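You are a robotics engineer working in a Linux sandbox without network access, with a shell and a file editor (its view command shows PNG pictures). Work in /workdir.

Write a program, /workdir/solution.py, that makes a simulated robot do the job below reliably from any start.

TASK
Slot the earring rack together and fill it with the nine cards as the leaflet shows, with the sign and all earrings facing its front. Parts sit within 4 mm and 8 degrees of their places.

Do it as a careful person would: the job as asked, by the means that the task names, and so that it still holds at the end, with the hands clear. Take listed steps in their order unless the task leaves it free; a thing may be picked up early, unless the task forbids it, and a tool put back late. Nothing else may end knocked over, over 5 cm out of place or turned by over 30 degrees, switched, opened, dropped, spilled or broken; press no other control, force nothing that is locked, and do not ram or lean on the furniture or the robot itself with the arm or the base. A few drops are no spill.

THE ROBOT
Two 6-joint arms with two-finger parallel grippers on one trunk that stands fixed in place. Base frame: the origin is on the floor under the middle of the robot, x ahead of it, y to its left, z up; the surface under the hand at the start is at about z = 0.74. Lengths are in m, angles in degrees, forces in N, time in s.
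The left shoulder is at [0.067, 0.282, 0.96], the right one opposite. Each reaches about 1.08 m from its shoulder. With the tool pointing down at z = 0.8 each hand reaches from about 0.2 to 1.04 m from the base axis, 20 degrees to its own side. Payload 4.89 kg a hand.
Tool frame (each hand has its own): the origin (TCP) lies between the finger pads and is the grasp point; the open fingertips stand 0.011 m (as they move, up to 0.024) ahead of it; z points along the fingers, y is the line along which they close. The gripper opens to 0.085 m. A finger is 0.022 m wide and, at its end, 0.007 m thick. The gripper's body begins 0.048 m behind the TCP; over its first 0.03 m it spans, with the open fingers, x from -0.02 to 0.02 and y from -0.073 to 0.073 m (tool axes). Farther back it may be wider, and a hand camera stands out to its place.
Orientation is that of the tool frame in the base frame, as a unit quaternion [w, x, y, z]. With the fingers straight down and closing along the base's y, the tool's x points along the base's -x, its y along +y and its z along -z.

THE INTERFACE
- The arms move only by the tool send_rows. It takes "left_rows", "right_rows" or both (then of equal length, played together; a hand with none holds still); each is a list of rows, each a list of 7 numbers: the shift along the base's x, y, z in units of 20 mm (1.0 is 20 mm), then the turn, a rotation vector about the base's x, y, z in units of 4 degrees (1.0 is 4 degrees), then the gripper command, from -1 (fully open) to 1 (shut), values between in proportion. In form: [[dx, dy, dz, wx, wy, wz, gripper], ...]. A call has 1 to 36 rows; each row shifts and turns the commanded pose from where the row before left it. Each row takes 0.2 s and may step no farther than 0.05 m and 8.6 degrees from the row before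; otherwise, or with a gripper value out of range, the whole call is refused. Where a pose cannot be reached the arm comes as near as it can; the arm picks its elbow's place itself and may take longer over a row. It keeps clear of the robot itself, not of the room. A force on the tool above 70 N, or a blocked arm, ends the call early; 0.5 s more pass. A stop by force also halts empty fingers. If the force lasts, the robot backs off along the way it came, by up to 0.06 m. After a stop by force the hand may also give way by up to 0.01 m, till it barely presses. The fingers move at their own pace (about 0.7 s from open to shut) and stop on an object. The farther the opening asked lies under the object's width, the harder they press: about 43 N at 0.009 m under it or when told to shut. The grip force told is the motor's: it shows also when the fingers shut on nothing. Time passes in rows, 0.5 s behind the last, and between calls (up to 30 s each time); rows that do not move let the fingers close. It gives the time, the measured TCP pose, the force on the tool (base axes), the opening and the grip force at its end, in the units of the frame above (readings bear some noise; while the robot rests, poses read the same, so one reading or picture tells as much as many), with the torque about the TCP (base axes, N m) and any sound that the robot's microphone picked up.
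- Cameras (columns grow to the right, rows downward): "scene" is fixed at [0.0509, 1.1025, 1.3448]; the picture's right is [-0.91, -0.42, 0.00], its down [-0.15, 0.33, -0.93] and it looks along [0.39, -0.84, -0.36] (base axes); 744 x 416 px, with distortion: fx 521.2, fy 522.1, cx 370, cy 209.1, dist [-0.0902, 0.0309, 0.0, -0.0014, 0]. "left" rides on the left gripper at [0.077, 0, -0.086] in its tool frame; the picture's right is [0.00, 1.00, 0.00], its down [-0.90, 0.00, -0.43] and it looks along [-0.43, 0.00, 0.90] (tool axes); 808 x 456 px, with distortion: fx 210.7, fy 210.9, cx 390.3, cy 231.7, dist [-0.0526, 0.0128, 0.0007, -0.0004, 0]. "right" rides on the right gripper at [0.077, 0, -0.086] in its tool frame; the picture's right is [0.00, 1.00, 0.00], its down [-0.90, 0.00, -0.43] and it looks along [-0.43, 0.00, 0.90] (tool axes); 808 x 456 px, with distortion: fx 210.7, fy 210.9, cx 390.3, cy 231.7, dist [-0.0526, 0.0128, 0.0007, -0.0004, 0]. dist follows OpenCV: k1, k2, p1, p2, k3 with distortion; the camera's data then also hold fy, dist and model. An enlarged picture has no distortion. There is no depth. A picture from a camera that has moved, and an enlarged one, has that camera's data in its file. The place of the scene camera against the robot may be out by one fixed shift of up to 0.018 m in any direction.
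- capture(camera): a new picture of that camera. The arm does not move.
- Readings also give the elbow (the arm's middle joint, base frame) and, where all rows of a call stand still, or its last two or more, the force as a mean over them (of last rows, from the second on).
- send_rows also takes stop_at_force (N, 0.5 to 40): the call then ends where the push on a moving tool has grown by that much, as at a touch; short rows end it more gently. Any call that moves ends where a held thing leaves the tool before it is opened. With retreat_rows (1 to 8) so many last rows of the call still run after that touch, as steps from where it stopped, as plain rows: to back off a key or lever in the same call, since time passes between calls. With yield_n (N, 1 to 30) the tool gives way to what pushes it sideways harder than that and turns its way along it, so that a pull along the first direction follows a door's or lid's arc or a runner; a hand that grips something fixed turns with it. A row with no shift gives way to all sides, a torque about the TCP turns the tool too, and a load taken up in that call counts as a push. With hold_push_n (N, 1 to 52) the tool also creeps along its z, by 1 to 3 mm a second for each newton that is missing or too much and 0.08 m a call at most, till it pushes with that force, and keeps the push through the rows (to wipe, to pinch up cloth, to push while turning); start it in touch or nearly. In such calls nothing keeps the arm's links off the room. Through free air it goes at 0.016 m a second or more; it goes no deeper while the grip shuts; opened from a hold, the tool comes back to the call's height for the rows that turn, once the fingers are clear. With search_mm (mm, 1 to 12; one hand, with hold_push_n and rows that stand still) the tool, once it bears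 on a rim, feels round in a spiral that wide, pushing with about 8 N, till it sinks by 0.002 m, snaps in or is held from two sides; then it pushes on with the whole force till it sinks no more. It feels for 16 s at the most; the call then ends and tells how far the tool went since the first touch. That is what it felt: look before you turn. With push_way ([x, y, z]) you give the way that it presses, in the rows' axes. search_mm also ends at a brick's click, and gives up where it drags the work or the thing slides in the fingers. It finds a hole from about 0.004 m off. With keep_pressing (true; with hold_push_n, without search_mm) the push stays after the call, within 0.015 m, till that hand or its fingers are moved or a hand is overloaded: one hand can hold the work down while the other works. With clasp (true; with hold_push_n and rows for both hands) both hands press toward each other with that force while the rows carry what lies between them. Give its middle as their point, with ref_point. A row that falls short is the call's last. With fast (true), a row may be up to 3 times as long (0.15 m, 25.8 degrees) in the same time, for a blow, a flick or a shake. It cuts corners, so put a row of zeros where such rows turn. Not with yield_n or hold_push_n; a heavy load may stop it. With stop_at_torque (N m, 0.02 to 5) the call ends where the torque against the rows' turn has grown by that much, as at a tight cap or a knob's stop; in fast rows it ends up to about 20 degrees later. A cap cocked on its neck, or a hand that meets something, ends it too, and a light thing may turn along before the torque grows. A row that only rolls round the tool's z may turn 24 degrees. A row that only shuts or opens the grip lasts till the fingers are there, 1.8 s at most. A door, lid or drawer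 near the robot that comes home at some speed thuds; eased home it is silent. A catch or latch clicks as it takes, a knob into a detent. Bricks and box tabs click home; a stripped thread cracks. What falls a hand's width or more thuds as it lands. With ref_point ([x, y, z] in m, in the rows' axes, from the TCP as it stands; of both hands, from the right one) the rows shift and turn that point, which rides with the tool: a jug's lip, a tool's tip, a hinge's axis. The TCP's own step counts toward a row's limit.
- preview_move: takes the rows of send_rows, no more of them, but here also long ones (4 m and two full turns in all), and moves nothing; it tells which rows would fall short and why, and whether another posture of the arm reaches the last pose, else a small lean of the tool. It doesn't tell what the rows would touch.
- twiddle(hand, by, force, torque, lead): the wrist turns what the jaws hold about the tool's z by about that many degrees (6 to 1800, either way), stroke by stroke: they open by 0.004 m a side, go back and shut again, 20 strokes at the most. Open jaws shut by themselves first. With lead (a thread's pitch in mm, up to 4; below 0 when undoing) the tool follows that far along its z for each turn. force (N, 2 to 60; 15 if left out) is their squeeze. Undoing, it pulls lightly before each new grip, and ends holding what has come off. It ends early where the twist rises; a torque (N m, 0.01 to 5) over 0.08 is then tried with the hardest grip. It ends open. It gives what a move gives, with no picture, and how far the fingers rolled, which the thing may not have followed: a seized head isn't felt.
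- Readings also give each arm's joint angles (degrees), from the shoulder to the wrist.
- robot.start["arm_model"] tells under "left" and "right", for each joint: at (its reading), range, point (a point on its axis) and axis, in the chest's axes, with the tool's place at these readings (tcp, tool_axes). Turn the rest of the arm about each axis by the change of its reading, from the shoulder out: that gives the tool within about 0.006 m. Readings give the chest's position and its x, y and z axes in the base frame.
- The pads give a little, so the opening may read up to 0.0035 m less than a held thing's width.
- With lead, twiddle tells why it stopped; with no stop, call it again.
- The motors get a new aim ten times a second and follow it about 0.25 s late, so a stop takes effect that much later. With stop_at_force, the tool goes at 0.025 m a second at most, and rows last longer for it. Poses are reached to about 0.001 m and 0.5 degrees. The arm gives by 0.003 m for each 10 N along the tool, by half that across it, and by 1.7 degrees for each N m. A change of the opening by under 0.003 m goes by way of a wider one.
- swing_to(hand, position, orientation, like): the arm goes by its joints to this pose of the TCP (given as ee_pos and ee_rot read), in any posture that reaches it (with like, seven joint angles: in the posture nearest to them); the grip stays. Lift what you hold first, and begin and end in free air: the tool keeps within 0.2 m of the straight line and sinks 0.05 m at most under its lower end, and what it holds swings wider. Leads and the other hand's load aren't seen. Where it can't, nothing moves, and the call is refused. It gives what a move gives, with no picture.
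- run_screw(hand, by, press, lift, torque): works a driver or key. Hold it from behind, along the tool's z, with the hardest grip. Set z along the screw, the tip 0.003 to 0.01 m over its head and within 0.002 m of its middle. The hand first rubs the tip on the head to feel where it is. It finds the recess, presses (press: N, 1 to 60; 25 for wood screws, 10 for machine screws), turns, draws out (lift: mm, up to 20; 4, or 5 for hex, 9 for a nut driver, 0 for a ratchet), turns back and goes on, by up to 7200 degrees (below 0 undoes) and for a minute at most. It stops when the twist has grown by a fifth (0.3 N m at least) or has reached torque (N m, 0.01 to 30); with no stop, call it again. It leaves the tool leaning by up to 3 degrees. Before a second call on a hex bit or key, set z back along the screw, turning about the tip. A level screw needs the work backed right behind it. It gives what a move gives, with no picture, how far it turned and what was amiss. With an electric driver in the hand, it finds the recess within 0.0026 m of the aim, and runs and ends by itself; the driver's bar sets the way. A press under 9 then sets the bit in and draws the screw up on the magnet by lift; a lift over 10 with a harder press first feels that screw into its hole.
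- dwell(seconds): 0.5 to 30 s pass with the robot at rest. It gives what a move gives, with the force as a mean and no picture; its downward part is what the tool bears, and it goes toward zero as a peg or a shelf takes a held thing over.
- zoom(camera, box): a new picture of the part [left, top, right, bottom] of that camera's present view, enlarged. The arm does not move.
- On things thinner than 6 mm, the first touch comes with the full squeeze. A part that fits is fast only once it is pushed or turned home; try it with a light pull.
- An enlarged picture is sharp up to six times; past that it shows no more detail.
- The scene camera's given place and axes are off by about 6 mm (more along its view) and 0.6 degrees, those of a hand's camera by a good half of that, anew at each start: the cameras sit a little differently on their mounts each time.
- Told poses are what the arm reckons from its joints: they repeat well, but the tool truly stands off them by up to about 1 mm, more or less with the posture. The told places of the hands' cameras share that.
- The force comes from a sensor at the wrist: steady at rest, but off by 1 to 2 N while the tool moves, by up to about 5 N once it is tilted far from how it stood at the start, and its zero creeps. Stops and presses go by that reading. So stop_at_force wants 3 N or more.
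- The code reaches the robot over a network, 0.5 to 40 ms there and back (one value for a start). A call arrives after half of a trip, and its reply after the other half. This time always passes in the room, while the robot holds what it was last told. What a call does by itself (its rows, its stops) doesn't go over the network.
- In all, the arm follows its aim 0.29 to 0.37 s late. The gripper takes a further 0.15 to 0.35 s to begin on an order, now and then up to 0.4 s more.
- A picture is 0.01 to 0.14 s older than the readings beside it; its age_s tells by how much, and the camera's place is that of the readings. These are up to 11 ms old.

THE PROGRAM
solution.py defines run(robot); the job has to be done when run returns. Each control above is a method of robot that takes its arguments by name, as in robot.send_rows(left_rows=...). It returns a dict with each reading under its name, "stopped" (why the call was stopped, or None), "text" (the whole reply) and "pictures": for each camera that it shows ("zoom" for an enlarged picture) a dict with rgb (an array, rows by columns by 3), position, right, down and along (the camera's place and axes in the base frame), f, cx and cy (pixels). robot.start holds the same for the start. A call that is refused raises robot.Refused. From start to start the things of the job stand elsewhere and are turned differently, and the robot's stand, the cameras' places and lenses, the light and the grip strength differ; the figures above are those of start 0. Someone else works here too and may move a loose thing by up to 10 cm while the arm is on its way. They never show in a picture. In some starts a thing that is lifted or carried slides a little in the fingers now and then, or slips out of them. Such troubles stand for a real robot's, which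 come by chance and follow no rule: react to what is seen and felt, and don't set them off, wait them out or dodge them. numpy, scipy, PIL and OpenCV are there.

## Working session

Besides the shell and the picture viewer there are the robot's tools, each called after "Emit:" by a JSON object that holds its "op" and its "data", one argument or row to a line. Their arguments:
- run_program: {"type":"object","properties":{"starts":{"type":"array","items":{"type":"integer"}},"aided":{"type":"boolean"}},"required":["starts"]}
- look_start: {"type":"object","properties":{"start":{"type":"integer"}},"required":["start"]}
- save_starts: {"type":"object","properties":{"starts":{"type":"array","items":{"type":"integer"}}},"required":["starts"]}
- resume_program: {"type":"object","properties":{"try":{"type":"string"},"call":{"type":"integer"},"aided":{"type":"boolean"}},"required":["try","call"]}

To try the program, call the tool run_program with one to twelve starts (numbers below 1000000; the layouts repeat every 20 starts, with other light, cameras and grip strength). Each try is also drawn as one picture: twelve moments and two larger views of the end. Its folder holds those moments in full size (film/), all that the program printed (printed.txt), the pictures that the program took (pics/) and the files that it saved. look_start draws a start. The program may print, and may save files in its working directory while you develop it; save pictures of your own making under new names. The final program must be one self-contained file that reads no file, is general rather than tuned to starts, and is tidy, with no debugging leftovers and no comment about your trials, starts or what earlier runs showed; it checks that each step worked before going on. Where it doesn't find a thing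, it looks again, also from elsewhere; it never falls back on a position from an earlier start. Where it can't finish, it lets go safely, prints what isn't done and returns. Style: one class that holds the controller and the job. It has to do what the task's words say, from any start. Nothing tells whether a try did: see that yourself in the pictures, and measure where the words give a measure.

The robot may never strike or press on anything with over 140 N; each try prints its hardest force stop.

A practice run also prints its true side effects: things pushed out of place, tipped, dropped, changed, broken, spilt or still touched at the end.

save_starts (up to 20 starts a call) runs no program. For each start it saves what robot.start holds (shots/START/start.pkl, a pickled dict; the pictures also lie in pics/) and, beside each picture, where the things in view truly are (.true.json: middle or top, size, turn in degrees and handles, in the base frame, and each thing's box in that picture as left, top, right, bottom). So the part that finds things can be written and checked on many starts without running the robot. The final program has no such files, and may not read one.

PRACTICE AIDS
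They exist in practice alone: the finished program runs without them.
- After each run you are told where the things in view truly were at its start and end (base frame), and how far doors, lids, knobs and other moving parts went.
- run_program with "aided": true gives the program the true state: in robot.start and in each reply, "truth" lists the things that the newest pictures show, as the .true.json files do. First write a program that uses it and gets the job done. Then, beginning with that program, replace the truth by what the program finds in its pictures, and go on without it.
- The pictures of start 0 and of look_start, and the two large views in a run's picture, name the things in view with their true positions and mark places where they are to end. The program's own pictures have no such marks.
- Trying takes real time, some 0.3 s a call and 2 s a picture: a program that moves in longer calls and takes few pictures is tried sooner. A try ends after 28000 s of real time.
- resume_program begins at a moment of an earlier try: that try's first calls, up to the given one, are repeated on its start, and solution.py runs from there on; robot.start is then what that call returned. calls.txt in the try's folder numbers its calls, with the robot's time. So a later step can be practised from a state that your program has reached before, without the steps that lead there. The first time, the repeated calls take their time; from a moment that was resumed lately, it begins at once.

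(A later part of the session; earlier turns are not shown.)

```bash
cd /workdir && sed -n 1,420p solution.py
```

```text
"""Slots the earring rack together and fills it with the nine cards, as its leaflet shows.

Lengths are in millimetres and angles in degrees; a pose is a 4 x 4 matrix in the robot's base frame.
Every part has its own frame: x along the rack's width, y towards its back, z up.
"""
import contextlib
import itertools
from types import SimpleNamespace

import cv2
import numpy as np
from scipy.optimize import least_squares
from scipy.spatial.transform import Rotation


def shift(x=0.0, y=0.0, z=0.0):
    pose = np.eye(4)
    pose[:3, 3] = x, y, z
    return pose


def turn(x=0.0, y=0.0, z=0.0):
    """The pose that turns by this rotation vector."""
    pose = np.eye(4)
    pose[:3, :3] = Rotation.from_rotvec([x, y, z], degrees=True).as_matrix()
    return pose


def to_pose(six):
    """The pose for a shift followed by a rotation vector."""
    return shift(*six[:3]) @ turn(*six[3:])


def to_six(pose):
    return np.r_[pose[:3, 3], Rotation.from_matrix(pose[:3, :3]).as_rotvec(degrees=True)]


def inv(pose):
    return np.linalg.inv(pose)


def carry(pose, points):
    """Points of a pose's own frame, in the frame that the pose is given in."""
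    return np.asarray(points, float) @ pose[:3, :3].T + pose[:3, 3]


def unit(vector):
    return vector / np.maximum(np.linalg.norm(vector, axis=-1, keepdims=True), 1e-9)


def heading(pose):
    return np.degrees(np.arctan2(pose[1, 0], pose[0, 0]))


def upright(pose):
    """A pose with nothing left of its turn but its heading."""
    return shift(*pose[:3, 3]) @ turn(z=heading(pose))


def stance(pose):
    """A pose without the slight lean that a part has in its slot."""
    return upright(pose) if pose[2, 2] > np.cos(np.radians(3.5)) else pose


def grid(xs, ys, zs):
    return np.array(list(itertools.product(xs, ys, zs)), float).reshape(-1, 3)


def rectangle(half_x, half_y, z, x=0.0, y=0.0):
    return np.array([[x + i * half_x, y + j * half_y, z] for i, j in ((-1, -1), (1, -1), (1, 1), (-1, 1))])


def rim(half_x, half_y, z):
    """Points some 20 mm apart round a rectangle."""
    xs, ys = (np.linspace(-half, half, int(half / 10) + 2) for half in (half_x, half_y))
    return np.r_[grid(xs, (-half_y, half_y), [z]), grid((-half_x, half_x), ys[1:-1], [z])]


def loft(first, second, first_cap, second_cap):
    """Edges (both ends and the normals of both faces) of the walls between two polygons."""
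    ahead = np.roll(first, -1, axis=0)
    walls = unit(np.cross(ahead - first, second - first))
    edges = []
    for k, wall in enumerate(walls):
        edges.append([first[k], ahead[k], wall, first_cap])
        edges.append([second[k], second[(k + 1) % len(walls)], wall, second_cap])
        if wall @ walls[k - 1] < 0.999:
            edges.append([first[k], second[k], wall, walls[k - 1]])
    return np.array(edges, float)


def block(half_x, half_y, low, high):
    """Edges of an upright box."""
    return loft(rectangle(half_x, half_y, low), rectangle(half_x, half_y, high), (0, 0, -1), (0, 0, 1))


def flat(half_x, half_y, z, x, y):
    """Edges of a rectangle on a face that looks up."""
    ends = rectangle(half_x, half_y, z, x, y)
    return np.array([[a, b, (0, 0, 1), (0, 0, 1)] for a, b in zip(ends, np.roll(ends, -1, axis=0))], float)


def slot(half_x, half_y, top, chamfer, x=0.0, y=0.0):
    """Edges of the chamfered mouth of a slot."""
    mouth = rectangle(half_x + chamfer, half_y + chamfer, top, x, y)
    throat = rectangle(half_x, half_y, top - chamfer, x, y)
    edges = loft(mouth, throat, (0, 0, 1), (0, 0, 0))
    return edges[np.arange(len(edges)) % 3 != 2]


def shape(edges, boxes):
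    """A model: the edges that a picture may show, and boxes (low and high corner) that fill it."""
    low, high = np.array(boxes, float).reshape(-1, 2, 3).transpose(1, 0, 2)
    return SimpleNamespace(edges=np.concatenate([np.zeros((0, 4, 3)), *edges]), centres=(low + high) / 2,
                           halves=np.abs(high - low) / 2, axes=np.tile(np.eye(3), (len(low), 1, 1)))


def solid(half_x, half_y, low, high, slots=()):
    return shape([block(half_x, half_y, low, high), *slots], [(-half_x, -half_y, low, half_x, half_y, high)])


def joined(members):
    """One model from pairs of a model and its pose."""
    columns = [(np.concatenate([carry(pose, model.edges[:, :2]), model.edges[:, 2:] @ pose[:3, :3].T], axis=1),
                carry(pose, model.centres), model.halves, model.axes @ pose[:3, :3].T)
               for model, pose in [(shape([], []), shift()), *members]]
    edges, centres, halves, axes = (np.concatenate(column) for column in zip(*columns))
    return SimpleNamespace(edges=edges, centres=centres, halves=halves, axes=axes)


def gap(first, second):
    """A lower bound, up to 30 mm, of the distance between two models."""
    offsets = first.centres[:, None] - second.centres
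    outside = np.abs(np.einsum("jkl,ijl->ijk", second.axes, offsets)) - second.halves
    i, j = np.nonzero(outside.max(axis=2) - np.linalg.norm(first.halves, axis=1)[:, None] < 30)
    a, b = first.axes[i], second.axes[j]
    ways = unit(np.concatenate([a, b, np.cross(a[:, :, None], b[:, None]).reshape(-1, 9, 3)], axis=1))
    extents = sum(np.einsum("pwk,pk->pw", np.abs(ways @ axes.transpose(0, 2, 1)), halves)
                  for axes, halves in ((a, first.halves[i]), (b, second.halves[j])))
    return (np.abs(np.einsum("pwk,pk->pw", ways, offsets[i, j])) - extents).max(axis=1).min(initial=30)


def corners(model):
    signs = grid((-1, 1), (-1, 1), (-1, 1))
    return (model.centres[:, None] + (signs * model.halves[:, None]) @ model.axes).reshape(-1, 3)


def middle(model):
    """The middle of the box round a model's edges."""
    ends = model.edges[:, :2].reshape(-1, 3)
    return (ends.min(axis=0) + ends.max(axis=0)) / 2


def extent(model):
    """Half the size of the box round a model's edges."""
    return model.edges[:, :2].reshape(-1, 3).max(axis=0) - middle(model)


def along_edges(model, count):
    """Points spread evenly over a model's edges, and the edges' directions there."""
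    ways = model.edges[:, 1] - model.edges[:, 0]
    lengths = np.r_[0, np.cumsum(np.linalg.norm(ways, axis=1))]
    edge, shares = np.divmod(np.interp((np.arange(count) + 0.3) * lengths[-1] / count, lengths, np.arange(len(lengths))), 1)
    return model.edges[edge.astype(int), 0] + shares[:, None] * ways[edge.astype(int)], unit(ways[edge.astype(int)])


def within_boxes(model, count):
    """Points spread over a model's inside."""
    points = (corners(model).reshape(-1, 8, 3) + model.centres[:, None]).reshape(-1, 3) / 2
    areas = np.cumsum(np.repeat(model.halves.prod(axis=1) / model.halves.min(axis=1), 8))
    return points[np.searchsorted(areas, (np.arange(count) + 0.5) * areas[-1] / count)]


def vivid(colours):
    """Whether these colours stand out from all greys, woods and browns."""
    return np.abs(colours[..., 1] - colours[..., 0] / 7) > 0.13


def painted(colours):
    """Whether these colours are too cool or too dark for bare wood."""
    return colours[..., 0] + colours[..., 2] / 4 < 0.24


def fingertip(opening):
    """How far the fingertips stand ahead of the tool's origin."""
    return 11 + 13 * np.sqrt(max(1 - (opening / OPEN) ** 2, 0))


def hand_shape(opening, with_camera=True):
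    """Boxes round a gripper, in its tool frame."""
    half, tip = opening / 2, fingertip(opening)
    boxes = [(-21, -45, -95, 21, 45, -46), (-31, -45, -95, 31, 45, -78), (-55, -17, -185, -29, 17, -79),
             (-43, -50, -190, 43, 50, -86), (-58, -58, -300, 58, 58, -190)]
    boxes += [(30, -20, -139, 104, 20, -80)] * with_camera
    for side in (-1, 1):
        for x, inner, outer, back, front in (
                (11.5, -0.3, half + 9, tip - 15, tip), (12, -0.3, half + 13, tip - 42, tip - 15),
                (20, -3, half + 33, -48, tip - 37), (20, -12, 0.7 * half + 48, -95, tip - 57),
                (20, -12, 0.3 * half + 64, -95, tip - 70)):
            boxes.append((-x, side * max(half + inner, min(half - 0.3, 6)), back, x, side * outer, front))
    return shape([], boxes)


def corner_shape(ahead, right):
    """The table and the two walls behind it."""
    return shape([], [(200, -900, TABLE - 40, 1400, 900, TABLE), (ahead, -900, 0, 1400, 900, 2000),
                      (-900, -1400, 0, 1400, right, 2000)])


def pointing(x, y, z, yaw=0.0, tilt=0.0):
    """A tool that points down, its camera on the side of -x; tilted away from that side, then turned about z."""
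    return shift(x, y, z) @ turn(z=yaw) @ turn(y=180 - tilt)


def on_tiptoe(tool):
    """A tool's pose, shifted so that the lowest part of its shut fingertips lies at the origin."""
    tips = carry(tool, FINGERTIPS)
    return shift(*-tips[tips[:, 2] < tips[:, 2].min() + 0.1].mean(axis=0)) @ tool


def grasps(width, opening, spots, yaws, tilts):
    """Ways to hold an upright part from above: at spots (cost, and where the fingertips go), with tilts (cost, angle)."""
    return [SimpleNamespace(cost=cost + more, pose=pointing(*spot, yaw, tilt) @ shift(z=-24),
                            width=width, opening=opening, shut=0)
            for cost, *spot in spots for yaw in yaws for more, tilt in tilts]


def pinches(model, axis, width, opening, spots, depth, cost=0, shut=0):
    """Ways to hold a part from any side: the fingers close along one of its axes, their tips this deep past a spot."""
    frame = {"x": turn(z=90), "y": shift(), "z": turn(x=90)}[axis]
    poses = [shift(*spot) @ frame @ turn(y=angle) @ turn(z=flip) @ shift(z=depth - fingertip(width))
             for spot in spots for angle in range(0, 360, 15) for flip in (0, 180)]
    return [SimpleNamespace(cost=cost, pose=pose, width=width, opening=opening, shut=shut)
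            for pose in poses if gap(joined([(hand_shape(width + 1), pose)]), model) > 0]


def earring_pinches():
    """Ways to hold a card by both its earrings, with the fingertips, or their corners, just clear of its face."""
    poses = [(lean, shift(0, -0.9, 26) @ turn(x=lean - 90) @ turn(z=flip) @ shift(-11 * np.sign(lean * flip), 0, -fingertip(32)))
             for lean in (0, 32, -32, 45, -45) for flip in (90, -90)]
    return [SimpleNamespace(cost=4 + abs(lean) / 3, pose=pose, width=32, opening=39, shut=26) for lean, pose in poses]


def panel_shape():
    """A stepped side panel, with three notches for the rails and one for the sign."""
    outline, boxes, front = [(-70, 0)], [], -70
    for y, floor in STEPS:
        back = min(y + 20, 50)
        outline += [(front, floor + 6), (y - 12.5, floor + 6), (y - 11.3, floor + 4.8), (y - 11.3, floor),
                    (y + 11.3, floor), (y + 11.3, floor + 4.8), (y + 12.5, floor + 6), (back, floor + 6)]
        boxes += [(front, 0, 70, floor), (front, 0, y - 11.6, floor + 5.6), (y + 11.6, 0, 70, floor + 5.6)]
        front = back
    outline += [(50, 200), (56.5, 200), (57.7, 198.8), (57.7, 178), (62.3, 178), (62.3, 198.8), (63.5, 200),
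                (70, 200), (70, 0)]
    boxes += [(50, 0, 70, 178), (50, 0, 57.4, 199.6), (62.6, 0, 70, 199.6)]
    right, left = (np.array([(x, y, z) for y, z in outline]) for x in (4.5, -4.5))
    return shape([loft(right, left, (1, 0, 0), (-1, 0, 0))], [(-4.5, a, b, 4.5, c, d) for a, b, c, d in boxes])


def notched(half_y, height, depth, slots=()):
    """A bar as wide as the rack, with a notch in its underside for each panel; all long edges are divided alike."""
    outline = [(-112, 0)]
    for x in PANEL_XS:
        outline += [(x - 4.8, 0), (x - 4.8, depth), (x + 4.8, depth), (x + 4.8, 0)]
    outline += [(112, 0), *((x, height) for x in (112, 89.8, 80.2, -80.2, -89.8, -112))]
    front, back = (np.array([(x, y, z) for x, z in outline], float) for y in (-half_y, half_y))
    spans = ((-112, -89.8), (-80.2, 80.2), (89.8, 112))
    boxes = [(-112, -half_y, depth, 112, half_y, height - 1.7 * bool(slots))]
    return shape([loft(back, front, (0, 1, 0), (0, -1, 0)), *slots],
                 boxes + [(a, -half_y, 0, b, half_y, depth) for a, b in spans])


TABLE = 740.0
OPEN = 85.3
PANEL_XS = (-85.0, 85.0)
STEPS = ((-48.0, 30.0), (-8.0, 60.0), (32.0, 90.0))    # middle and floor of a panel's notches
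SLOT_XS = (-64.0, 0.0, 64.0)
TRAY_SLOTS = grid((-72, 0, 72), (-40, 0, 40), [0])
TRAY_SEATS = [shift(*place) @ turn(z=yaw) for place in TRAY_SLOTS for yaw in (0, 180)]

# The origin is the middle of the underside; the base's lies on the level of its slots' floors.
BASE = shape([block(115, 80, -6, 12), flat(30, 4, 12.3, 0, -72)] + [slot(4.8, 70.3, 12, 1.2, x) for x in PANEL_XS],
             [(-115, -80, -6, 115, 80, 10.6)])
PANEL = panel_shape()
RAIL = notched(11, 23, 5, [slot(23.05, 0.9, 23, 1.5, x) for x in SLOT_XS])
CARD = shape([block(22.5, 0.7, 0, 64)], [(-22.5, -0.7, 0, 22.5, 0.7, 64)]
             + [(x - 5, -5.1, 16, x + 5, -0.7, 38) for x in (-11, 11)])
SIGN = notched(2, 46, 6)
MODELS = {"base": BASE, "panel": PANEL, "rail": RAIL, "card": CARD, "sign": SIGN,
          "card holder": solid(105, 58.5, -6, 10, [flat(23.1, 1.1, 10, x, y) for x, y, _ in TRAY_SLOTS]),
          "panel holder": solid(55, 78, -6, 10, [slot(4.8, 70.3, 10, 1.2, x) for x in (-27, 27)]),
          "sign holder": solid(125, 25, -6, 10, [flat(112.6, 2.4, 10, 0, 0)]),
          "leaflet": joined([(solid(215, 1, 0, 308), turn(x=-30)), (shape([], [(-219, 3, -1, 219, 158, 1)]), shift())])}
SAG = turn(x=2)    # a card leans forward in its slot under its earrings' weight
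CARD_DEPTH = 11.0
HOVER = 32.0    # height over its seat's mouth to which a part is carried

RELEASE = 10.0    # by how much the fingers open to let a part go
STAND_OFF = 120.0    # how far a hand stays back while the other one travels
SEESAW = 34.0    # the angle at which a face-down card rests on one earring and one edge
RAISED = 40.0    # the angle to which it is then lifted by its other edge
TOLERANCE = (3, 3, 4, 5, 4, 4)    # how far a part may be seen to stand off its seat
SKIMS = (1.8, 19.3)    # heights at which fingertips pass just over the table, and over the base and the holders

# How shut fingers may stand to press an edge at +x down (leaning away from the card), and to push towards +x (with a cost).
FINGERTIPS = grid((-11, 11), (-7, 7), [24])    # the corners of the shut fingers' ends
PRESSERS = [turn(z=swing) @ turn(y=42) @ pointing(0, 0, 0, yaw) for swing in range(-90, 91, 30) for yaw in (0, 90, 180, 270)]
PRESSERS += [turn(y=3) @ pointing(0, 0, 0, yaw) for yaw in (0, 180)]
PUSHERS = [(abs(aside) + abs(back) / 2 + {0: 10, 90: 0}.get(yaw % 180, 30),
            on_tiptoe(turn(x=aside) @ turn(y=back) @ pointing(0, 0, 0, yaw)))
           for yaw in range(0, 360, 45) for aside in (0, 15, -15, 30, -30) for back in (0, 18, 36, -18)
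           if yaw % 90 == 0 or not aside + back]

# For each kind of part: how far it is lifted out and how deep it goes in; the points that pass a colour test (1) or
# fail it (-1), unless they are seen at a mere glance; the ways to hold it for putting it in, and further ways to take
# it up when it has fallen.
SLIGHT_TILTS = [(abs(tilt) / 5, tilt) for tilt in (0, 10, -10, 20, -20)]
KINDS = {
    "panel": SimpleNamespace(
        lift=45, depth=12, marks=(), glance=0,
        grasps=grasps(9, 30, [(0, 0, -6, 33), (3, 0, 34, 63), (4, 0, -46, 18)], [90],
                      [(abs(tilt - 15) / 8, tilt) for tilt in range(5, 60, 10)])
        + grasps(9, 30, [(8, 0, 60, 166)], (90, -90), [(abs(tilt) / 8, tilt) for tilt in range(-30, 31, 15)]),
        pinches=pinches(PANEL, "x", 9, 26, [(0, -52, 16), (0, 0, 16), (0, 52, 16), (0, 55, 75), (0, 60, 120), (0, 60, 170)], 5)
        + pinches(PANEL, "y", 20, 36, [(0, 60, 116), (0, 60, 150)], 3.3)),
    "rail": SimpleNamespace(
        lift=45, depth=6, marks=(), glance=0,
        grasps=grasps(22, 42, [(0, 0, 0, 7), (3, 25, 0, 7), (3, -25, 0, 7), (14, 50, 0, 7), (14, -50, 0, 7)], (0, 180), SLIGHT_TILTS),
        pinches=[grasp for cost, xs in ((0, (-50, 50)), (4, (-95, 0, 95))) for axis, width in (("y", 22), ("z", 23))
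                 for grasp in pinches(RAIL, axis, width, 38, grid(xs, [0], [11.5]), 3, cost)]),
    "card": SimpleNamespace(
        lift=38, depth=CARD_DEPTH, marks=[(1, grid((-12, -10, 10, 12), [-5.3], (22, 25, 28)))], test=vivid, glance=0,
        grasps=grasps(1.4, 17, [(0, 0, 0, 50), (1, 8, 0, 50), (1, -8, 0, 50)], (0, 180), SLIGHT_TILTS),
        pinches=pinches(CARD, "y", 1.4, 13, grid((-14, 0, 14), [0], (7, 57)), 3)
        + earring_pinches(),
        edge_pinches=[grasp for grasp in pinches(CARD, "y", 1.4, 20, grid((-13, 13), [0], (4, 60)), 3)
                      if grasp.pose[0, 2] * grasp.pose[0, 3] < -33.5]),
    "sign": SimpleNamespace(
        lift=48, depth=22, marks=[(vote, grid(range(-96, 97, 8), [-2.2 * vote], (13, 37))) for vote in (1, -1)],
        test=painted, glance=0.2,
        grasps=grasps(4, 24, [(0, -10, 0, 23)], [0], SLIGHT_TILTS) + grasps(4, 24, [(0, 10, 0, 23)], [180], SLIGHT_TILTS),
        pinches=pinches(SIGN, "y", 4, 20, grid((-95, -50, 50, 95), [0], [23]), -5)
        + pinches(SIGN, "z", 46, 58, grid((-45, 45), [0], [23]), 1.7, 2)),
}

# The leaflet's steps: the parts and their places in the base's frame.
LEAFLET_STEPS = [
    ("panel", [shift(x) for x in PANEL_XS]),
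    *(("rail", [shift(0, y, floor - 5), shift(0, y, floor - 5) @ turn(z=180)]) for y, floor in STEPS),
    *((colour + " card", [shift(x, y, floor + 18 - CARD_DEPTH) for x in SLOT_XS])
      for colour, (y, floor) in zip(("black", "white", "brown"), STEPS)),
    ("sign", [shift(0, 60, 172)]),
]

# Colours as ranges of warmth, greenness and brightness (logarithms, against the table's).
TINTS = {"table": ((-0.3, 0.08), (-0.06, 0.06), (-9, 9)), "grey": ((0.08, 0.33), (-0.08, 0.05), (-0.9, 9)),
         "paper": ((0.15, 0.6), (-0.04, 0.15), (-0.6, 9)), "wood": ((0.38, 0.82), (0.03, 0.2), (-1.2, 9)),
         "brown": ((0.82, 1.4), (-0.1, 0.1), (-9, 9)), "green": ((-0.3, 0.5), (0.1, 0.6), (-9, -0.4)),
         "black card": ((0.06, 0.5), (-0.06, 0.15), (-9, -0.15)), "white card": ((0.14, 0.55), (-0.05, 0.055), (-1.3, 9)),
         "brown card": ((0.5, 1.15), (0.01, 0.18), (-1.3, 9)), "any wood": ((0.15, 1.0), (0, 0.25), (-9, 9))}

# Points of each kind of thing that show a colour (weight above 0), or do not.
PROBES = {
    "base": [("brown", 1, rim(106, 71, 12)), ("brown", -1, rim(124, 89, 12))],
    "rail": [("wood", 1, rim(106, 6, 23)), ("wood", -1, rim(122, 22, 23))],
    "panel": [("wood", 0.6, grid([0], range(-60, 61, 20), [25])), ("wood", 0.6, grid([0], [60], (90, 140, 185)))],
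    "panel holder": [("wood", -1, rim(55, 88, 25)), ("grey", 0.4, rim(45, 76, 10))],
    "sign": [("green", 0.7, grid(range(-90, 91, 15), [0], [28])), ("wood", 0.5, grid(range(-105, 106, 15), [0], [46]))],
    "sign holder": [("grey", 0.5, rim(119, 19, 10)), ("table", -0.3, rim(119, 19, 10)),
                    ("table", 0.3, rim(134, 34, 10)), ("grey", -0.5, rim(134, 34, 10))],
    "card": [],
    "card holder": [("grey", 0.7, np.r_[rim(100, 52, 10), grid((-36, 36), range(-40, 41, 20), [10])]),
                    ("table", -0.5, rim(100, 52, 10)), ("table", 0.5, rim(115, 67, 10)), ("grey", -0.5, rim(115, 67, 10))],
    "leaflet": [(tint, weight, carry(turn(x=-30), points)) for tint, weight, points in (
        ("paper", 1, grid(range(-208, 209, 26), [0], (6, 100))), ("paper", 0.3, grid((-208, 208), [0], (200, 300))),
        ("paper", -1, np.r_[grid(range(-200, 201, 40), [0], [-10]), grid((-225, 225), [0], (6, 100, 200))]))],
}

# What there is to find: how many, the height of its origin over the table, and what stands in it.
STOCK = {"base": (1, 6, None, ()), "rail": (3, 0, None, ()), "leaflet": (1, 1, None, ()),
         "panel holder": (1, 6, "panel", ((-27, 0, 0), (27, 0, 0))), "sign holder": (1, 6, "sign", ((0, 0, 0),)),
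         "card holder": (1, 6, "card", TRAY_SLOTS)}

CUBE_TURNS = np.array([turn(*vector) for vector in Rotation.create_group("O").as_rotvec(degrees=True)])
DIRECTIONS = 12    # into how many classes the directions of edges are sorted
CAMERA = shift(77, 0, -86.2) @ turn(y=-25.5) @ turn(z=90)    # a hand's camera in its tool frame
SIDE = {"left": 1, "right": -1}
OTHER = {"left": "right", "right": "left"}
SHOULDER = {hand: np.array([60, 420 * side, 960]) for hand, side in SIDE.items()}
UPPER_ARM, FOREARM = 425.0, 392.0


class Setback(Exception):
    """A step did not work out."""


class Loss(Setback):
    """A part has been looked for in vain."""


class RackBuilder:
    """Drives both arms: finds the parts, carries each to its place and checks that it sits there."""

    def __init__(self, robot):
        self.robot = robot
        self.now = robot.start
        self.lens = {hand: robot.start["pictures"][hand] for hand in SIDE}
        self.bias = {hand: np.zeros(3) for hand in SIDE}
        self.mount = {hand: np.eye(4) for hand in SIDE}
        self.lag = {hand: np.zeros(6) for hand in SIDE}
        self.jaws = {hand: OPEN for hand in SIDE}
        self.load = {hand: None for hand in SIDE}
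        self.table_colour = {}
        self.corner = corner_shape(930, -560)
        self.lot = np.random.default_rng(0)
        self.things = []
        self.failed = []
        self.base = None
        self.site = None    # what parts are being put into: the base, or the cards' holder
        for hand in SIDE:
```

```bash
cd /workdir && sed -n 420,830p solution.py
```

```text
        for hand in SIDE:
            self.note_camera(hand, self.lens[hand])
        self.aim = {hand: self.tool(hand) for hand in SIDE}

    # ------------------------------------------------------------------ arms

    def tool(self, hand):
        """The measured pose of a hand, on the same footing as the told poses of its camera."""
        w, x, y, z = self.now[hand + "_ee_rot"]
        pose = shift(*(1000 * np.array(self.now[hand + "_ee_pos"]) + self.bias[hand]))
        pose[:3, :3] = Rotation.from_quat([x, y, z, w]).as_matrix()
        return pose

    def opening(self, hand):
        return 1000 * self.now[hand + "_gripper_width"]

    @staticmethod
    def posture(hand, position, direction):
        """How the arm stands for a tool that points along direction: its wrist's joints, from the shoulder."""
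        centre = position - 242 * direction - SHOULDER[hand]
        azimuth = np.arctan2(centre[1], centre[0]) + SIDE[hand] * np.arcsin(134 / max(np.hypot(*centre[:2]), 135))
        outward = np.array([np.cos(azimuth), np.sin(azimuth), 0])
        inward = SIDE[hand] * np.array([outward[1], -outward[0], 0])
        axis = SIDE[hand] * np.cross(inward, direction)
        centre = centre - 134 * inward
        joint = centre - 100 * unit(axis)
        return SimpleNamespace(centre=centre, joint=joint, axis=axis, inward=inward, span=np.linalg.norm(joint))

    def arm_shape(self, hand, pose):
        """Boxes round the links of the arm whose hand is at this pose."""
        arm = self.posture(hand, pose[:3, 3], pose[:3, 2])
        along = (UPPER_ARM ** 2 - FOREARM ** 2 + arm.span ** 2) / (2 * arm.span)
        aside = SIDE[hand] * np.cross(arm.inward, unit(arm.joint)) * np.sqrt(max(UPPER_ARM ** 2 - along ** 2, 0))
        elbow = along * unit(arm.joint) + aside
        starts = np.array([np.zeros(3), elbow, elbow, arm.joint, arm.joint])
        ends = np.array([elbow, elbow + unit(arm.joint - elbow), arm.joint, arm.joint + [0, 0, 1], arm.centre])
        offsets, widths, radii = np.array([(138, 62, 62), (38, 100, 62), (7, 50, 50), (38, 96, 48), (134, 48, 50)]).T
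        ways, across = unit(ends - starts), np.tile(arm.inward, (5, 1))
        return SimpleNamespace(edges=np.zeros((0, 4, 3)), axes=np.stack([ways, across, np.cross(ways, across)], axis=1),
                               centres=SHOULDER[hand] + (starts + ends) / 2 + offsets[:, None] * across,
                               halves=np.c_[np.linalg.norm(ends - starts, axis=1) / 2 + radii, widths, radii])

    def roll(self, hand, pose):
        """The angle of the last joint at this pose."""
        axis = self.posture(hand, pose[:3, 3], pose[:3, 2]).axis
        return np.degrees(np.arctan2(axis @ pose[:3, 1], -axis @ pose[:3, 0]))

    def reaches(self, hand, pose, stretch=803):
        """Whether the arm gets to this pose, away from the limits of its length and its wrist."""
        arm = self.posture(hand, pose[:3, 3], pose[:3, 2])
        return 190 < arm.span < stretch and np.linalg.norm(arm.axis) > 0.4 and abs(self.roll(hand, pose)) < 168

    def between(self, hand, start, end, speed):
        """Poses a row apart on a straight way that starts and ends gently and keeps the last joint in range."""
        rolls = self.roll(hand, start), self.roll(hand, end)

        def at(share):
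            position = start[:3, 3] + share * (end[:3, 3] - start[:3, 3])
            z = unit(start[:3, 2] + share * (end[:3, 2] - start[:3, 2]))
            x = -unit(self.posture(hand, position, z).axis)
            pose = shift(*position)
            pose[:3, :3] = np.c_[x, np.cross(z, x), z]
            return pose @ turn(z=rolls[0] + share * (rolls[1] - rolls[0]))

        coarse = [at(share) for share in np.linspace(0, 1, 13)]
        angle = 12 * max(np.linalg.norm(to_six(inv(a) @ b)[3:]) for a, b in zip(coarse, coarse[1:]))
        count = int(np.ceil(1.5 * max(np.linalg.norm(end[:3, 3] - start[:3, 3]) / speed, angle / 8, 0.1)))
        return [at(share * share * (3 - 2 * share)) for share in np.arange(1, count + 1) / count]

    def play(self, hand, poses, **options):
        """Sends the hand through these poses; tells whether it went all the way."""
        grip = float(np.clip(1 - 2 * self.jaws[hand] / OPEN, -1, 1))
        for first in range(0, len(poses), 36):
            rows = []
            for pose in poses[first:first + 36]:
                last, self.aim[hand] = self.aim[hand], pose
                rows.append([*((pose - last)[:3, 3] / 20).tolist(), *(to_six(pose @ inv(last))[3:] / 4).tolist(), grip])
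            self.now = self.robot.send_rows(**{hand + "_rows": rows}, **options)
            miss = to_six(inv(self.aim[hand]) @ self.tool(hand))
            halted = self.now["stopped"] or (first + 36 >= len(poses) and np.abs(miss).max() > 7)
            if halted:
                self.aim[hand], self.lag[hand] = self.tool(hand), np.zeros(6)
            self.check_loads()
            if halted:
                return False
        self.lag[hand] += (1.0 if len(poses) > 12 else 0.5) * (miss - self.lag[hand])
        return True

    def holds(self, hand, grasp, leeway):
        """Whether the fingers are kept apart by what they have shut on, and hardly by more than its width."""
        return grasp.shut + 0.35 * (grasp.width - grasp.shut) < self.opening(hand) < 1.1 * grasp.width + leeway

    def check_loads(self):
        """Notices a part that has left the fingers or got wedged between them."""
        for hand, part in self.load.items():
            if part is not None and not self.holds(hand, part.grasp, 1.8):
                part.pose, part.astray, self.load[hand] = self.tool(hand) @ part.held, True, None
                self.set_jaws(hand, part.grasp.opening)
                raise Setback("the %s slipped out of the fingers" % part.name)

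    def move(self, hand, *stations, speed=45.0, rest=2, **options):
        """Moves straight from station to station (speed in mm a row); tells whether it went all the way."""
        poses = []
        for station in stations:
            poses += self.between(hand, poses[-1] if poses else self.aim[hand], station, speed)
        return self.play(hand, poses + poses[-1:] * rest, **options)

    def follow(self, hand, poses, **options):
        """Like play, for a way on which nothing should stop the hand."""
        if not self.play(hand, poses, **options):
            raise Setback("the %s hand was held up" % hand)

    def go(self, hand, goal, speed=45.0):
        self.follow(hand, self.between(hand, self.aim[hand], goal, speed))

    def set_jaws(self, hand, opening):
        self.jaws[hand] = opening
        self.play(hand, [self.aim[hand]])

    def corrected(self, hand, goal):
        """The aim that brings the measured pose to goal, as far as their difference has lasted over the last moves."""
        return goal @ to_pose(-self.lag[hand])

    # ------------------------------------------------------------------ free ways

    def obstacles(self, *ignored):
        """All that stands on the table, as pairs of a model and its pose."""
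        return [(thing.model, thing.pose) for thing in self.things
                if all(thing is not other for other in (*ignored, *self.load.values()))]

    def scenery(self, *ignored):
        """One model of the table, the walls and all that stands there."""
        return joined([(self.corner, shift()), *self.obstacles(*ignored)])

    def outline(self, hand):
        """The hand with what it holds."""
        part = self.load[hand]
        if part is None:
            return hand_shape(self.jaws[hand])
        return joined([(hand_shape(part.grasp.width), shift()), (part.model, part.held)])

    def swept(self, hand, poses, outline):
        """An arm and its hand's outline at all these poses."""
        return joined([(outline, pose) for pose in poses] + [(self.arm_shape(hand, pose), shift()) for pose in poses])

    def room(self, hand, poses, outline, scenery):
        """The least clearance of an arm over these poses; none at all where it cannot follow them."""
        if not all(self.reaches(hand, pose, 816) for pose in poses):
            return -np.inf
        return gap(self.swept(hand, poses, outline), scenery)

    def keep_out(self, hand, pose=None):
        """The space round an arm, as it stands or with its hand at pose, that the other one leaves free."""
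        pose = self.aim[hand] if pose is None else pose
        space = self.swept(hand, [pose, shift(z=-45) @ pose], self.outline(hand))
        space.halves += 12
        return space

    def climb(self, hand, pose, outline, scenery):
        """Poses a row apart that lead up from pose, drawing in where the arm gets short or the room tight."""
        margin = min(self.room(hand, [pose], outline, scenery) - 0.3, 6)
        inward = np.degrees(np.arctan2(*(SHOULDER[hand] - pose[:3, 3])[1::-1]))
        steps = [np.array([0, 0, 15])] + [carry(turn(z=inward + swing), step) for step in ([6, 0, 15], [13, 0, 12], [18, 0, 4])
                                          for swing in (0, 35, -35, 70, -70)]
        poses = [pose]
        while poses[-1][2, 3] < 1190:
            stretch = max(self.posture(hand, poses[-1][:3, 3], pose[:3, 2]).span, 803)
            trials = ([shift(*(share * step)) @ poses[-1] for share in (0.5, 1)] for step in steps)
            way = next((way for way in trials if self.reaches(hand, way[1], stretch)
                        and self.room(hand, way, outline, scenery) > margin), None)
            if way is None:
                break
            poses.append(way[1])
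        return poses

    def route(self, hand, start, goal, outline, scenery):
        """Poses a row apart along the lowest free way up, across and down again; None if there is none."""
        ascents = [self.climb(hand, pose, outline, scenery) for pose in (start, goal)]
        for margin, height in itertools.product((18, 7), np.arange(min(start[2, 3], goal[2, 3]), 1220, 30)):
            up, down = (poses[:1 + sum(pose[2, 3] < height for pose in poses)] for poses in ascents)
            if self.room(hand, [up[-1], *self.between(hand, up[-1], down[-1], 24)], outline, scenery) > margin:
                return up + self.between(hand, up[-1], down[-1], 2.5 * margin) + down[::-1] + [goal]
        return None

    def accessible(self, hand, goal, outline):
        """Whether a hand can come to goal while the other one is parked."""
        other = self.keep_out(OTHER[hand], self.parking(OTHER[hand]))
        return (self.room(hand, [goal], outline, other) > 20
                and self.route(hand, self.parking(hand), goal, outline, joined([(self.scenery(), shift()), (other, shift())])))

    def pass_by(self, hand, goal):
        """Takes a hand to goal by a free way past the other arm, feeling along where it is tight; tells whether there is one."""
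        if np.allclose(self.aim[hand], goal):
            return True
        outline, other = self.outline(hand), self.keep_out(OTHER[hand])
        if self.room(hand, [goal], outline, other) < 20:
            return False
        scenery = joined([(self.scenery(), shift()), (other, shift())])
        poses = self.route(hand, self.aim[hand], goal, outline, scenery) or []
        for tight, stretch in itertools.groupby(poses, lambda pose: self.room(hand, [pose], outline, scenery) < 7):
            self.follow(hand, list(stretch), **{"stop_at_force": 10} if tight else {})
        return bool(poses)

    def make_way(self, hand, goal):
        """Takes a hand to goal, if need be after the arms have withdrawn; tells whether there is a way."""
        for idle in (OTHER[hand], hand, OTHER[hand]):
            if self.pass_by(hand, goal):
                return True
            self.pass_by(idle, self.parking(idle))
        return self.pass_by(hand, goal)

    def travel(self, hand, goal):
        if not self.make_way(hand, goal):
            raise Setback("the %s hand has no free way" % hand)

    @staticmethod
    def parking(hand):
        return pointing(350, 350 * SIDE[hand], 1100)

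    def park(self, hand):
        self.travel(hand, self.parking(hand))

    # ------------------------------------------------------------------ cameras

    @staticmethod
    def camera_pose(picture):
        pose = shift(*(1000 * np.asarray(picture["position"])))
        axes = np.c_[picture["right"], picture["down"], picture["along"]]
        pose[:3, :3] = Rotation.from_matrix(axes).as_matrix()
        return pose

    def note_camera(self, hand, picture):
        """Learns by how much a hand's told pose differs from the one that its camera's told pose implies."""
        self.bias[hand] += (self.camera_pose(picture) @ inv(CAMERA) - self.tool(hand))[:3, 3]

    def picture(self, hand, points=None, margin=8):
        """An enlarged picture of the hand's camera that takes in these points, or all that the hand leaves free."""
        lens = self.lens[hand]
        height, width = lens["rgb"].shape[:2]
        low, high = np.array([0.11 * width, 0]), np.array([0.86 * width, 0.75 * height])
        if points is not None:
            seen = carry(inv(self.tool(hand) @ CAMERA @ self.mount[hand]), points)
            seen[:, 2] = np.maximum(seen[:, 2], 0.3 * np.linalg.norm(seen[:, :2], axis=1) + 1)
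            matrix = np.array([[lens["f"], 0, lens["cx"]], [0, lens["fy"], lens["cy"]], [0, 0, 1]])
            pixels = cv2.projectPoints(seen, np.zeros(3), np.zeros(3), matrix, lens["dist"])[0][:, 0]
            low = np.clip(pixels.min(axis=0) - margin, 0, [width - 20, height - 20])
            high = np.clip(pixels.max(axis=0) + margin, low + 20, [width, height])
        size = np.array([width, height]) * max(*((high - low) / [width, height]), 1 / 6)
        low = np.clip((low + high - size) / 2, 0, [width, height] - size)
        zoomed = self.robot.zoom(camera=hand, box=[int(v) for v in (*low, *(low + size))])["pictures"]["zoom"]
        self.note_camera(hand, zoomed)
        return self.prepared(hand, zoomed, {side: (self.tool(side), self.opening(side)) for side in SIDE})

    def prepared(self, hand, picture, hands):
        """A view: a picture with its slopes, its colours, its camera's pose and the hands that may hide things in it."""
        smooth = cv2.GaussianBlur(np.sqrt(picture["rgb"].astype(np.float32) + 8), (0, 0), 0.8)
        slopes = [cv2.Sobel(smooth, cv2.CV_32F, *order, scale=0.125) for order in ((1, 0), (0, 1))]
        red, green, blue = np.log(cv2.GaussianBlur(picture["rgb"].astype(np.float32), (0, 0), 0.7) + 6).transpose(2, 0, 1)
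        told = self.camera_pose(picture)
        outlines = joined([(hand_shape(opening, side != hand), tool) for side, (tool, opening) in hands.items()]
                          + [(self.arm_shape(OTHER[hand], hands[OTHER[hand]][0]), shift())])
        outlines.halves += [0.7, 0, 1.5]
        return SimpleNamespace(hand=hand, rgb=picture["rgb"], slopes=slopes, f=picture["f"], told=told, hands=outlines,
                               tools={side: tool for side, (tool, _) in hands.items()},
                               colours=np.dstack([red - blue, green - (red + blue) / 2, green]),
                               centre=np.array([picture["cx"], picture["cy"]]),
                               grain=max(float(np.median(np.linalg.norm(slopes[0], axis=2))), 0.015))

    def eye(self, view):
        """The calibrated pose of a view's camera."""
        return view.told @ self.mount[view.hand]

    def project(self, view, points):
        """Pixels and depths of points."""
        seen = carry(inv(self.eye(view)), points)
        return view.centre + view.f * seen[..., :2] / np.maximum(seen[..., 2:], 1.0), seen[..., 2]

    def free_run(self, view, points, screens):
        """The share of the way from the camera to each point at which a hand or a screen (model, pose) is met."""
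        eye, boxes = self.eye(view)[:3, 3], joined([(view.hands, shift()), *screens])
        eyes = np.einsum("bkl,bl->bk", boxes.axes, eye - boxes.centres)
        rays = ((points - eye) @ boxes.axes.reshape(-1, 3).T).reshape(-1, len(eyes), 3) + 1e-9
        first, second = (0.1 - boxes.halves - eyes) / rays, (boxes.halves - 0.1 - eyes) / rays
        enter, leave = np.minimum(first, second).max(axis=2), np.maximum(first, second).min(axis=2)
        return np.where((enter < leave) & (leave > 0), enter, np.inf).min(axis=1)

    def in_sight(self, view, points, screens=()):
        """Which points lie in the picture with neither a hand nor one of the screens before them."""
        pixels, depths = self.project(view, points)
        clear = (depths > 20) & np.all((pixels > 4) & (pixels < np.array(view.rgb.shape[1::-1]) - 5), axis=1)
        clear[clear] = self.free_run(view, points[clear], screens) >= 1
        return clear

    def depth_image(self, view, screens):
        """For each pixel, the depth of the nearest hand or screen."""
        height, width = view.rgb.shape[:2]
        pixels = np.dstack(np.meshgrid(np.arange(2, width, 4), np.arange(2, height, 4)))
        rays = np.dstack([(pixels - view.centre) / view.f, np.ones(pixels.shape[:2])])
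        depths = np.float32([self.free_run(view, carry(self.eye(view), row), screens) for row in rays])
        return cv2.resize(depths, (width, height), interpolation=cv2.INTER_NEAREST)

    # ------------------------------------------------------------------ fitting models to pictures

    def edge_samples(self, view, model, pose, frame, screens, span):
        """Along the visible edges: the edge strength across each, and how a move of frame shifts it (pixels)."""
        ends = carry(pose, model.edges[:, :2])
        eye = self.eye(view)[:3, 3]
        facing = np.einsum("ikj,ij->ik", model.edges[:, 2:] @ pose[:3, :3].T, unit(eye - ends.mean(axis=1)))
        ends = ends[facing.max(axis=1) > 0.02]
        ways = ends[:, 1] - ends[:, 0]
        rays = ends.mean(axis=1) - eye
        lengths = view.f * np.linalg.norm(np.cross(ways, unit(rays)), axis=1) / np.linalg.norm(rays, axis=1)
        counts = np.where(lengths < 5, 0, np.clip(np.sqrt(lengths * 0.9), 1, 60)).astype(int)
        edge = np.repeat(np.arange(len(ends)), counts)
        shares = (np.arange(len(edge)) - np.repeat(np.cumsum(counts) - counts, counts) + 1) / (counts[edge] + 1)
        points = ends[edge, 0] + shares[:, None] * ways[edge]
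        clear = self.in_sight(view, points, [(model, pose), *screens])
        points, ways = points[clear], unit(ways[edge[clear]])
        if not len(points):
            return np.zeros((0, 2 * span + 1)), np.zeros((0, 6))
        pixels = self.project(view, points)[0]
        along = unit(self.project(view, points + 0.1 * ways)[0] - pixels)
        across = along[:, ::-1] * [-1, 1]
        moves = [*frame[:3, :3].T, *(np.radians(np.cross(axis, points - frame[:3, 3])) for axis in frame[:3, :3].T)]
        rates = np.stack([np.sum((self.project(view, points + 0.01 * move)[0] - pixels) * across, axis=1) / 0.01
                          for move in moves], axis=1)
        line = pixels[:, None] + np.arange(-span, span + 1)[:, None] * across[:, None]
        slope_u, slope_v = (sum(cv2.remap(slope, (line + k * along[:, None]).astype(np.float32), None, cv2.INTER_LINEAR)
                                for k in (-2, 0, 2)) / 3 for slope in view.slopes)
        normal, tangent = (np.linalg.norm(slope_u * way[:, 0, None, None] + slope_v * way[:, 1, None, None], axis=2)
                           for way in (across, along))
        return np.maximum(normal - 0.7 * tangent, 0) / view.grain, rates

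    def sweep(self, views, model, pose, frame, screens, ranges):
        """The move of frame, within these ranges of its six freedoms, that lays the model best on the pictures' edges."""
        free = np.flatnonzero(ranges)
        ranges = np.asarray(ranges, float)[free]
        trials = np.array(list(itertools.product(np.linspace(-1, 1, {1: 61, 2: 41}.get(len(free), 25)), repeat=len(free))))
        scores = np.zeros(len(trials))
        for view in views:
            rates = self.edge_samples(view, model, pose, frame, screens, 1)[1][:, free] * ranges
            if not len(rates):
                continue
            widest = np.abs(rates).sum(axis=1)
            span = int(min(widest.max(), 250)) + 2
            strength = self.edge_samples(view, model, pose, frame, screens, span)[0]
            blur = max(float(np.median(widest)) / 30, 0.7)
            peak = cv2.dilate(strength, np.ones((1, 2 * int(blur) + 1))) >= cv2.dilate(strength, np.ones((1, 2 * int(blur) + 3)))
            evidence = cv2.dilate(strength / (strength + 5), np.ones((1, 2 * int(blur) + 1))) * peak
            evidence = cv2.GaussianBlur(evidence, (2 * int(3 * blur) + 1, 1), blur).astype(np.float32)
            for chunk in range(0, len(rates), 200):
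                places = np.clip(np.rint(rates[chunk:chunk + 200] @ trials.T).astype(int) + span, 0, 2 * span)
                scores += np.take_along_axis(evidence[chunk:chunk + 200], places, axis=1).sum(axis=0)
        best = np.zeros(6)
        best[free] = trials[np.argmax(scores * (1 - 0.01 * np.sum(trials ** 2, axis=1)))] * ranges
        return best

    def fit(self, views, model, pose, spread, search=None, screens=(), frame=None):
        """Fits a model to pictures. Spread and search are in the six freedoms of frame (by default the model's)."""
        frame = pose if frame is None else frame
        local, moved = inv(frame) @ pose, np.zeros(6)
        if search is not None:
            for share in (1.0, 0.2):
                moved += self.sweep(views, model, frame @ to_pose(moved) @ local, frame @ to_pose(moved), screens,
                                    share * np.array(search))
        prior = 1 / np.square(spread)
        for window in (2.5, 2.0, 1.5, 1.2, 1.0, 1.0):
            now = frame @ to_pose(moved)
            samples = [self.edge_samples(view, model, now @ local, now, screens, 7) for view in views]
            strength, rates = (np.concatenate(column) for column in zip(*samples))
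            inner, offsets = strength[:, 1:-1], np.arange(-6, 7)
            peaks = (inner > strength[:, :-2]) & (inner >= strength[:, 2:]) & (inner > 2)
            merit = peaks * inner / (inner + 5) * np.exp(-0.5 * (offsets / (1.5 * window)) ** 2)
            rows, best = np.arange(len(merit)), merit.argmax(axis=1)
            before, top, after = (strength[rows, best + k] for k in range(3))
            gaps = offsets[best] + 0.5 * (after - before) / np.maximum(2 * top - before - after, 1e-6)
            trust = peaks[rows, best] * top / (top + 5)
            step = np.zeros(6)
            for _ in range(4):
                weights = trust / (1 + ((gaps - rates @ step) / (0.6 * window)) ** 2) ** 2 / 0.7 ** 2
                information = rates.T @ (weights[:, None] * rates)
                step = np.linalg.solve(information + np.diag(prior), rates.T @ (weights * gaps) - prior * moved)
            moved = to_six(to_pose(moved) @ to_pose(step))
        matched = (trust > 0.35) & (np.abs(gaps - rates @ step) < 1.3)
        return SimpleNamespace(pose=frame @ to_pose(moved) @ local, moved=moved, information=information,
                               match=matched.sum() / max(len(matched), 12), samples=len(matched))

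    def fit_warily(self, views, model, pose, spread, searches, screens, frame, reach=0):
        """Like fit with the first of these searches, but it takes what a later one finds if that is clearly better.

        The last ones go, within reach, along the frame's x: the way in which a part's long edges tell nothing.
        """
        def attempt(search, slide=0):
            slid = frame @ shift(slide)
            fit = self.fit(views, model, slid @ inv(frame) @ pose, spread, search, screens, slid)
            fit.moved[0] += slide
            return fit

        best = attempt(searches[0])
        slides = [((13, spread[1], 0, 0, 0, 0), side * slide) for slide in np.arange(18, reach, 20) for side in (1, -1)]
        for tries in [[(search, 0)] for search in searches[1:]] + [slides]:
            if best.match < 0.88:
                best = max([best, *itertools.starmap(attempt, tries)], key=lambda fit: fit.match + 0.07 * (fit is best))
        return best

    # ------------------------------------------------------------------ finding things by their colours

    def colours_at(self, views, points, screens=()):
        """The colours, against the table's, that these points show in these pictures."""
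        found = [np.zeros((0, 3))]
        for view in views:
```

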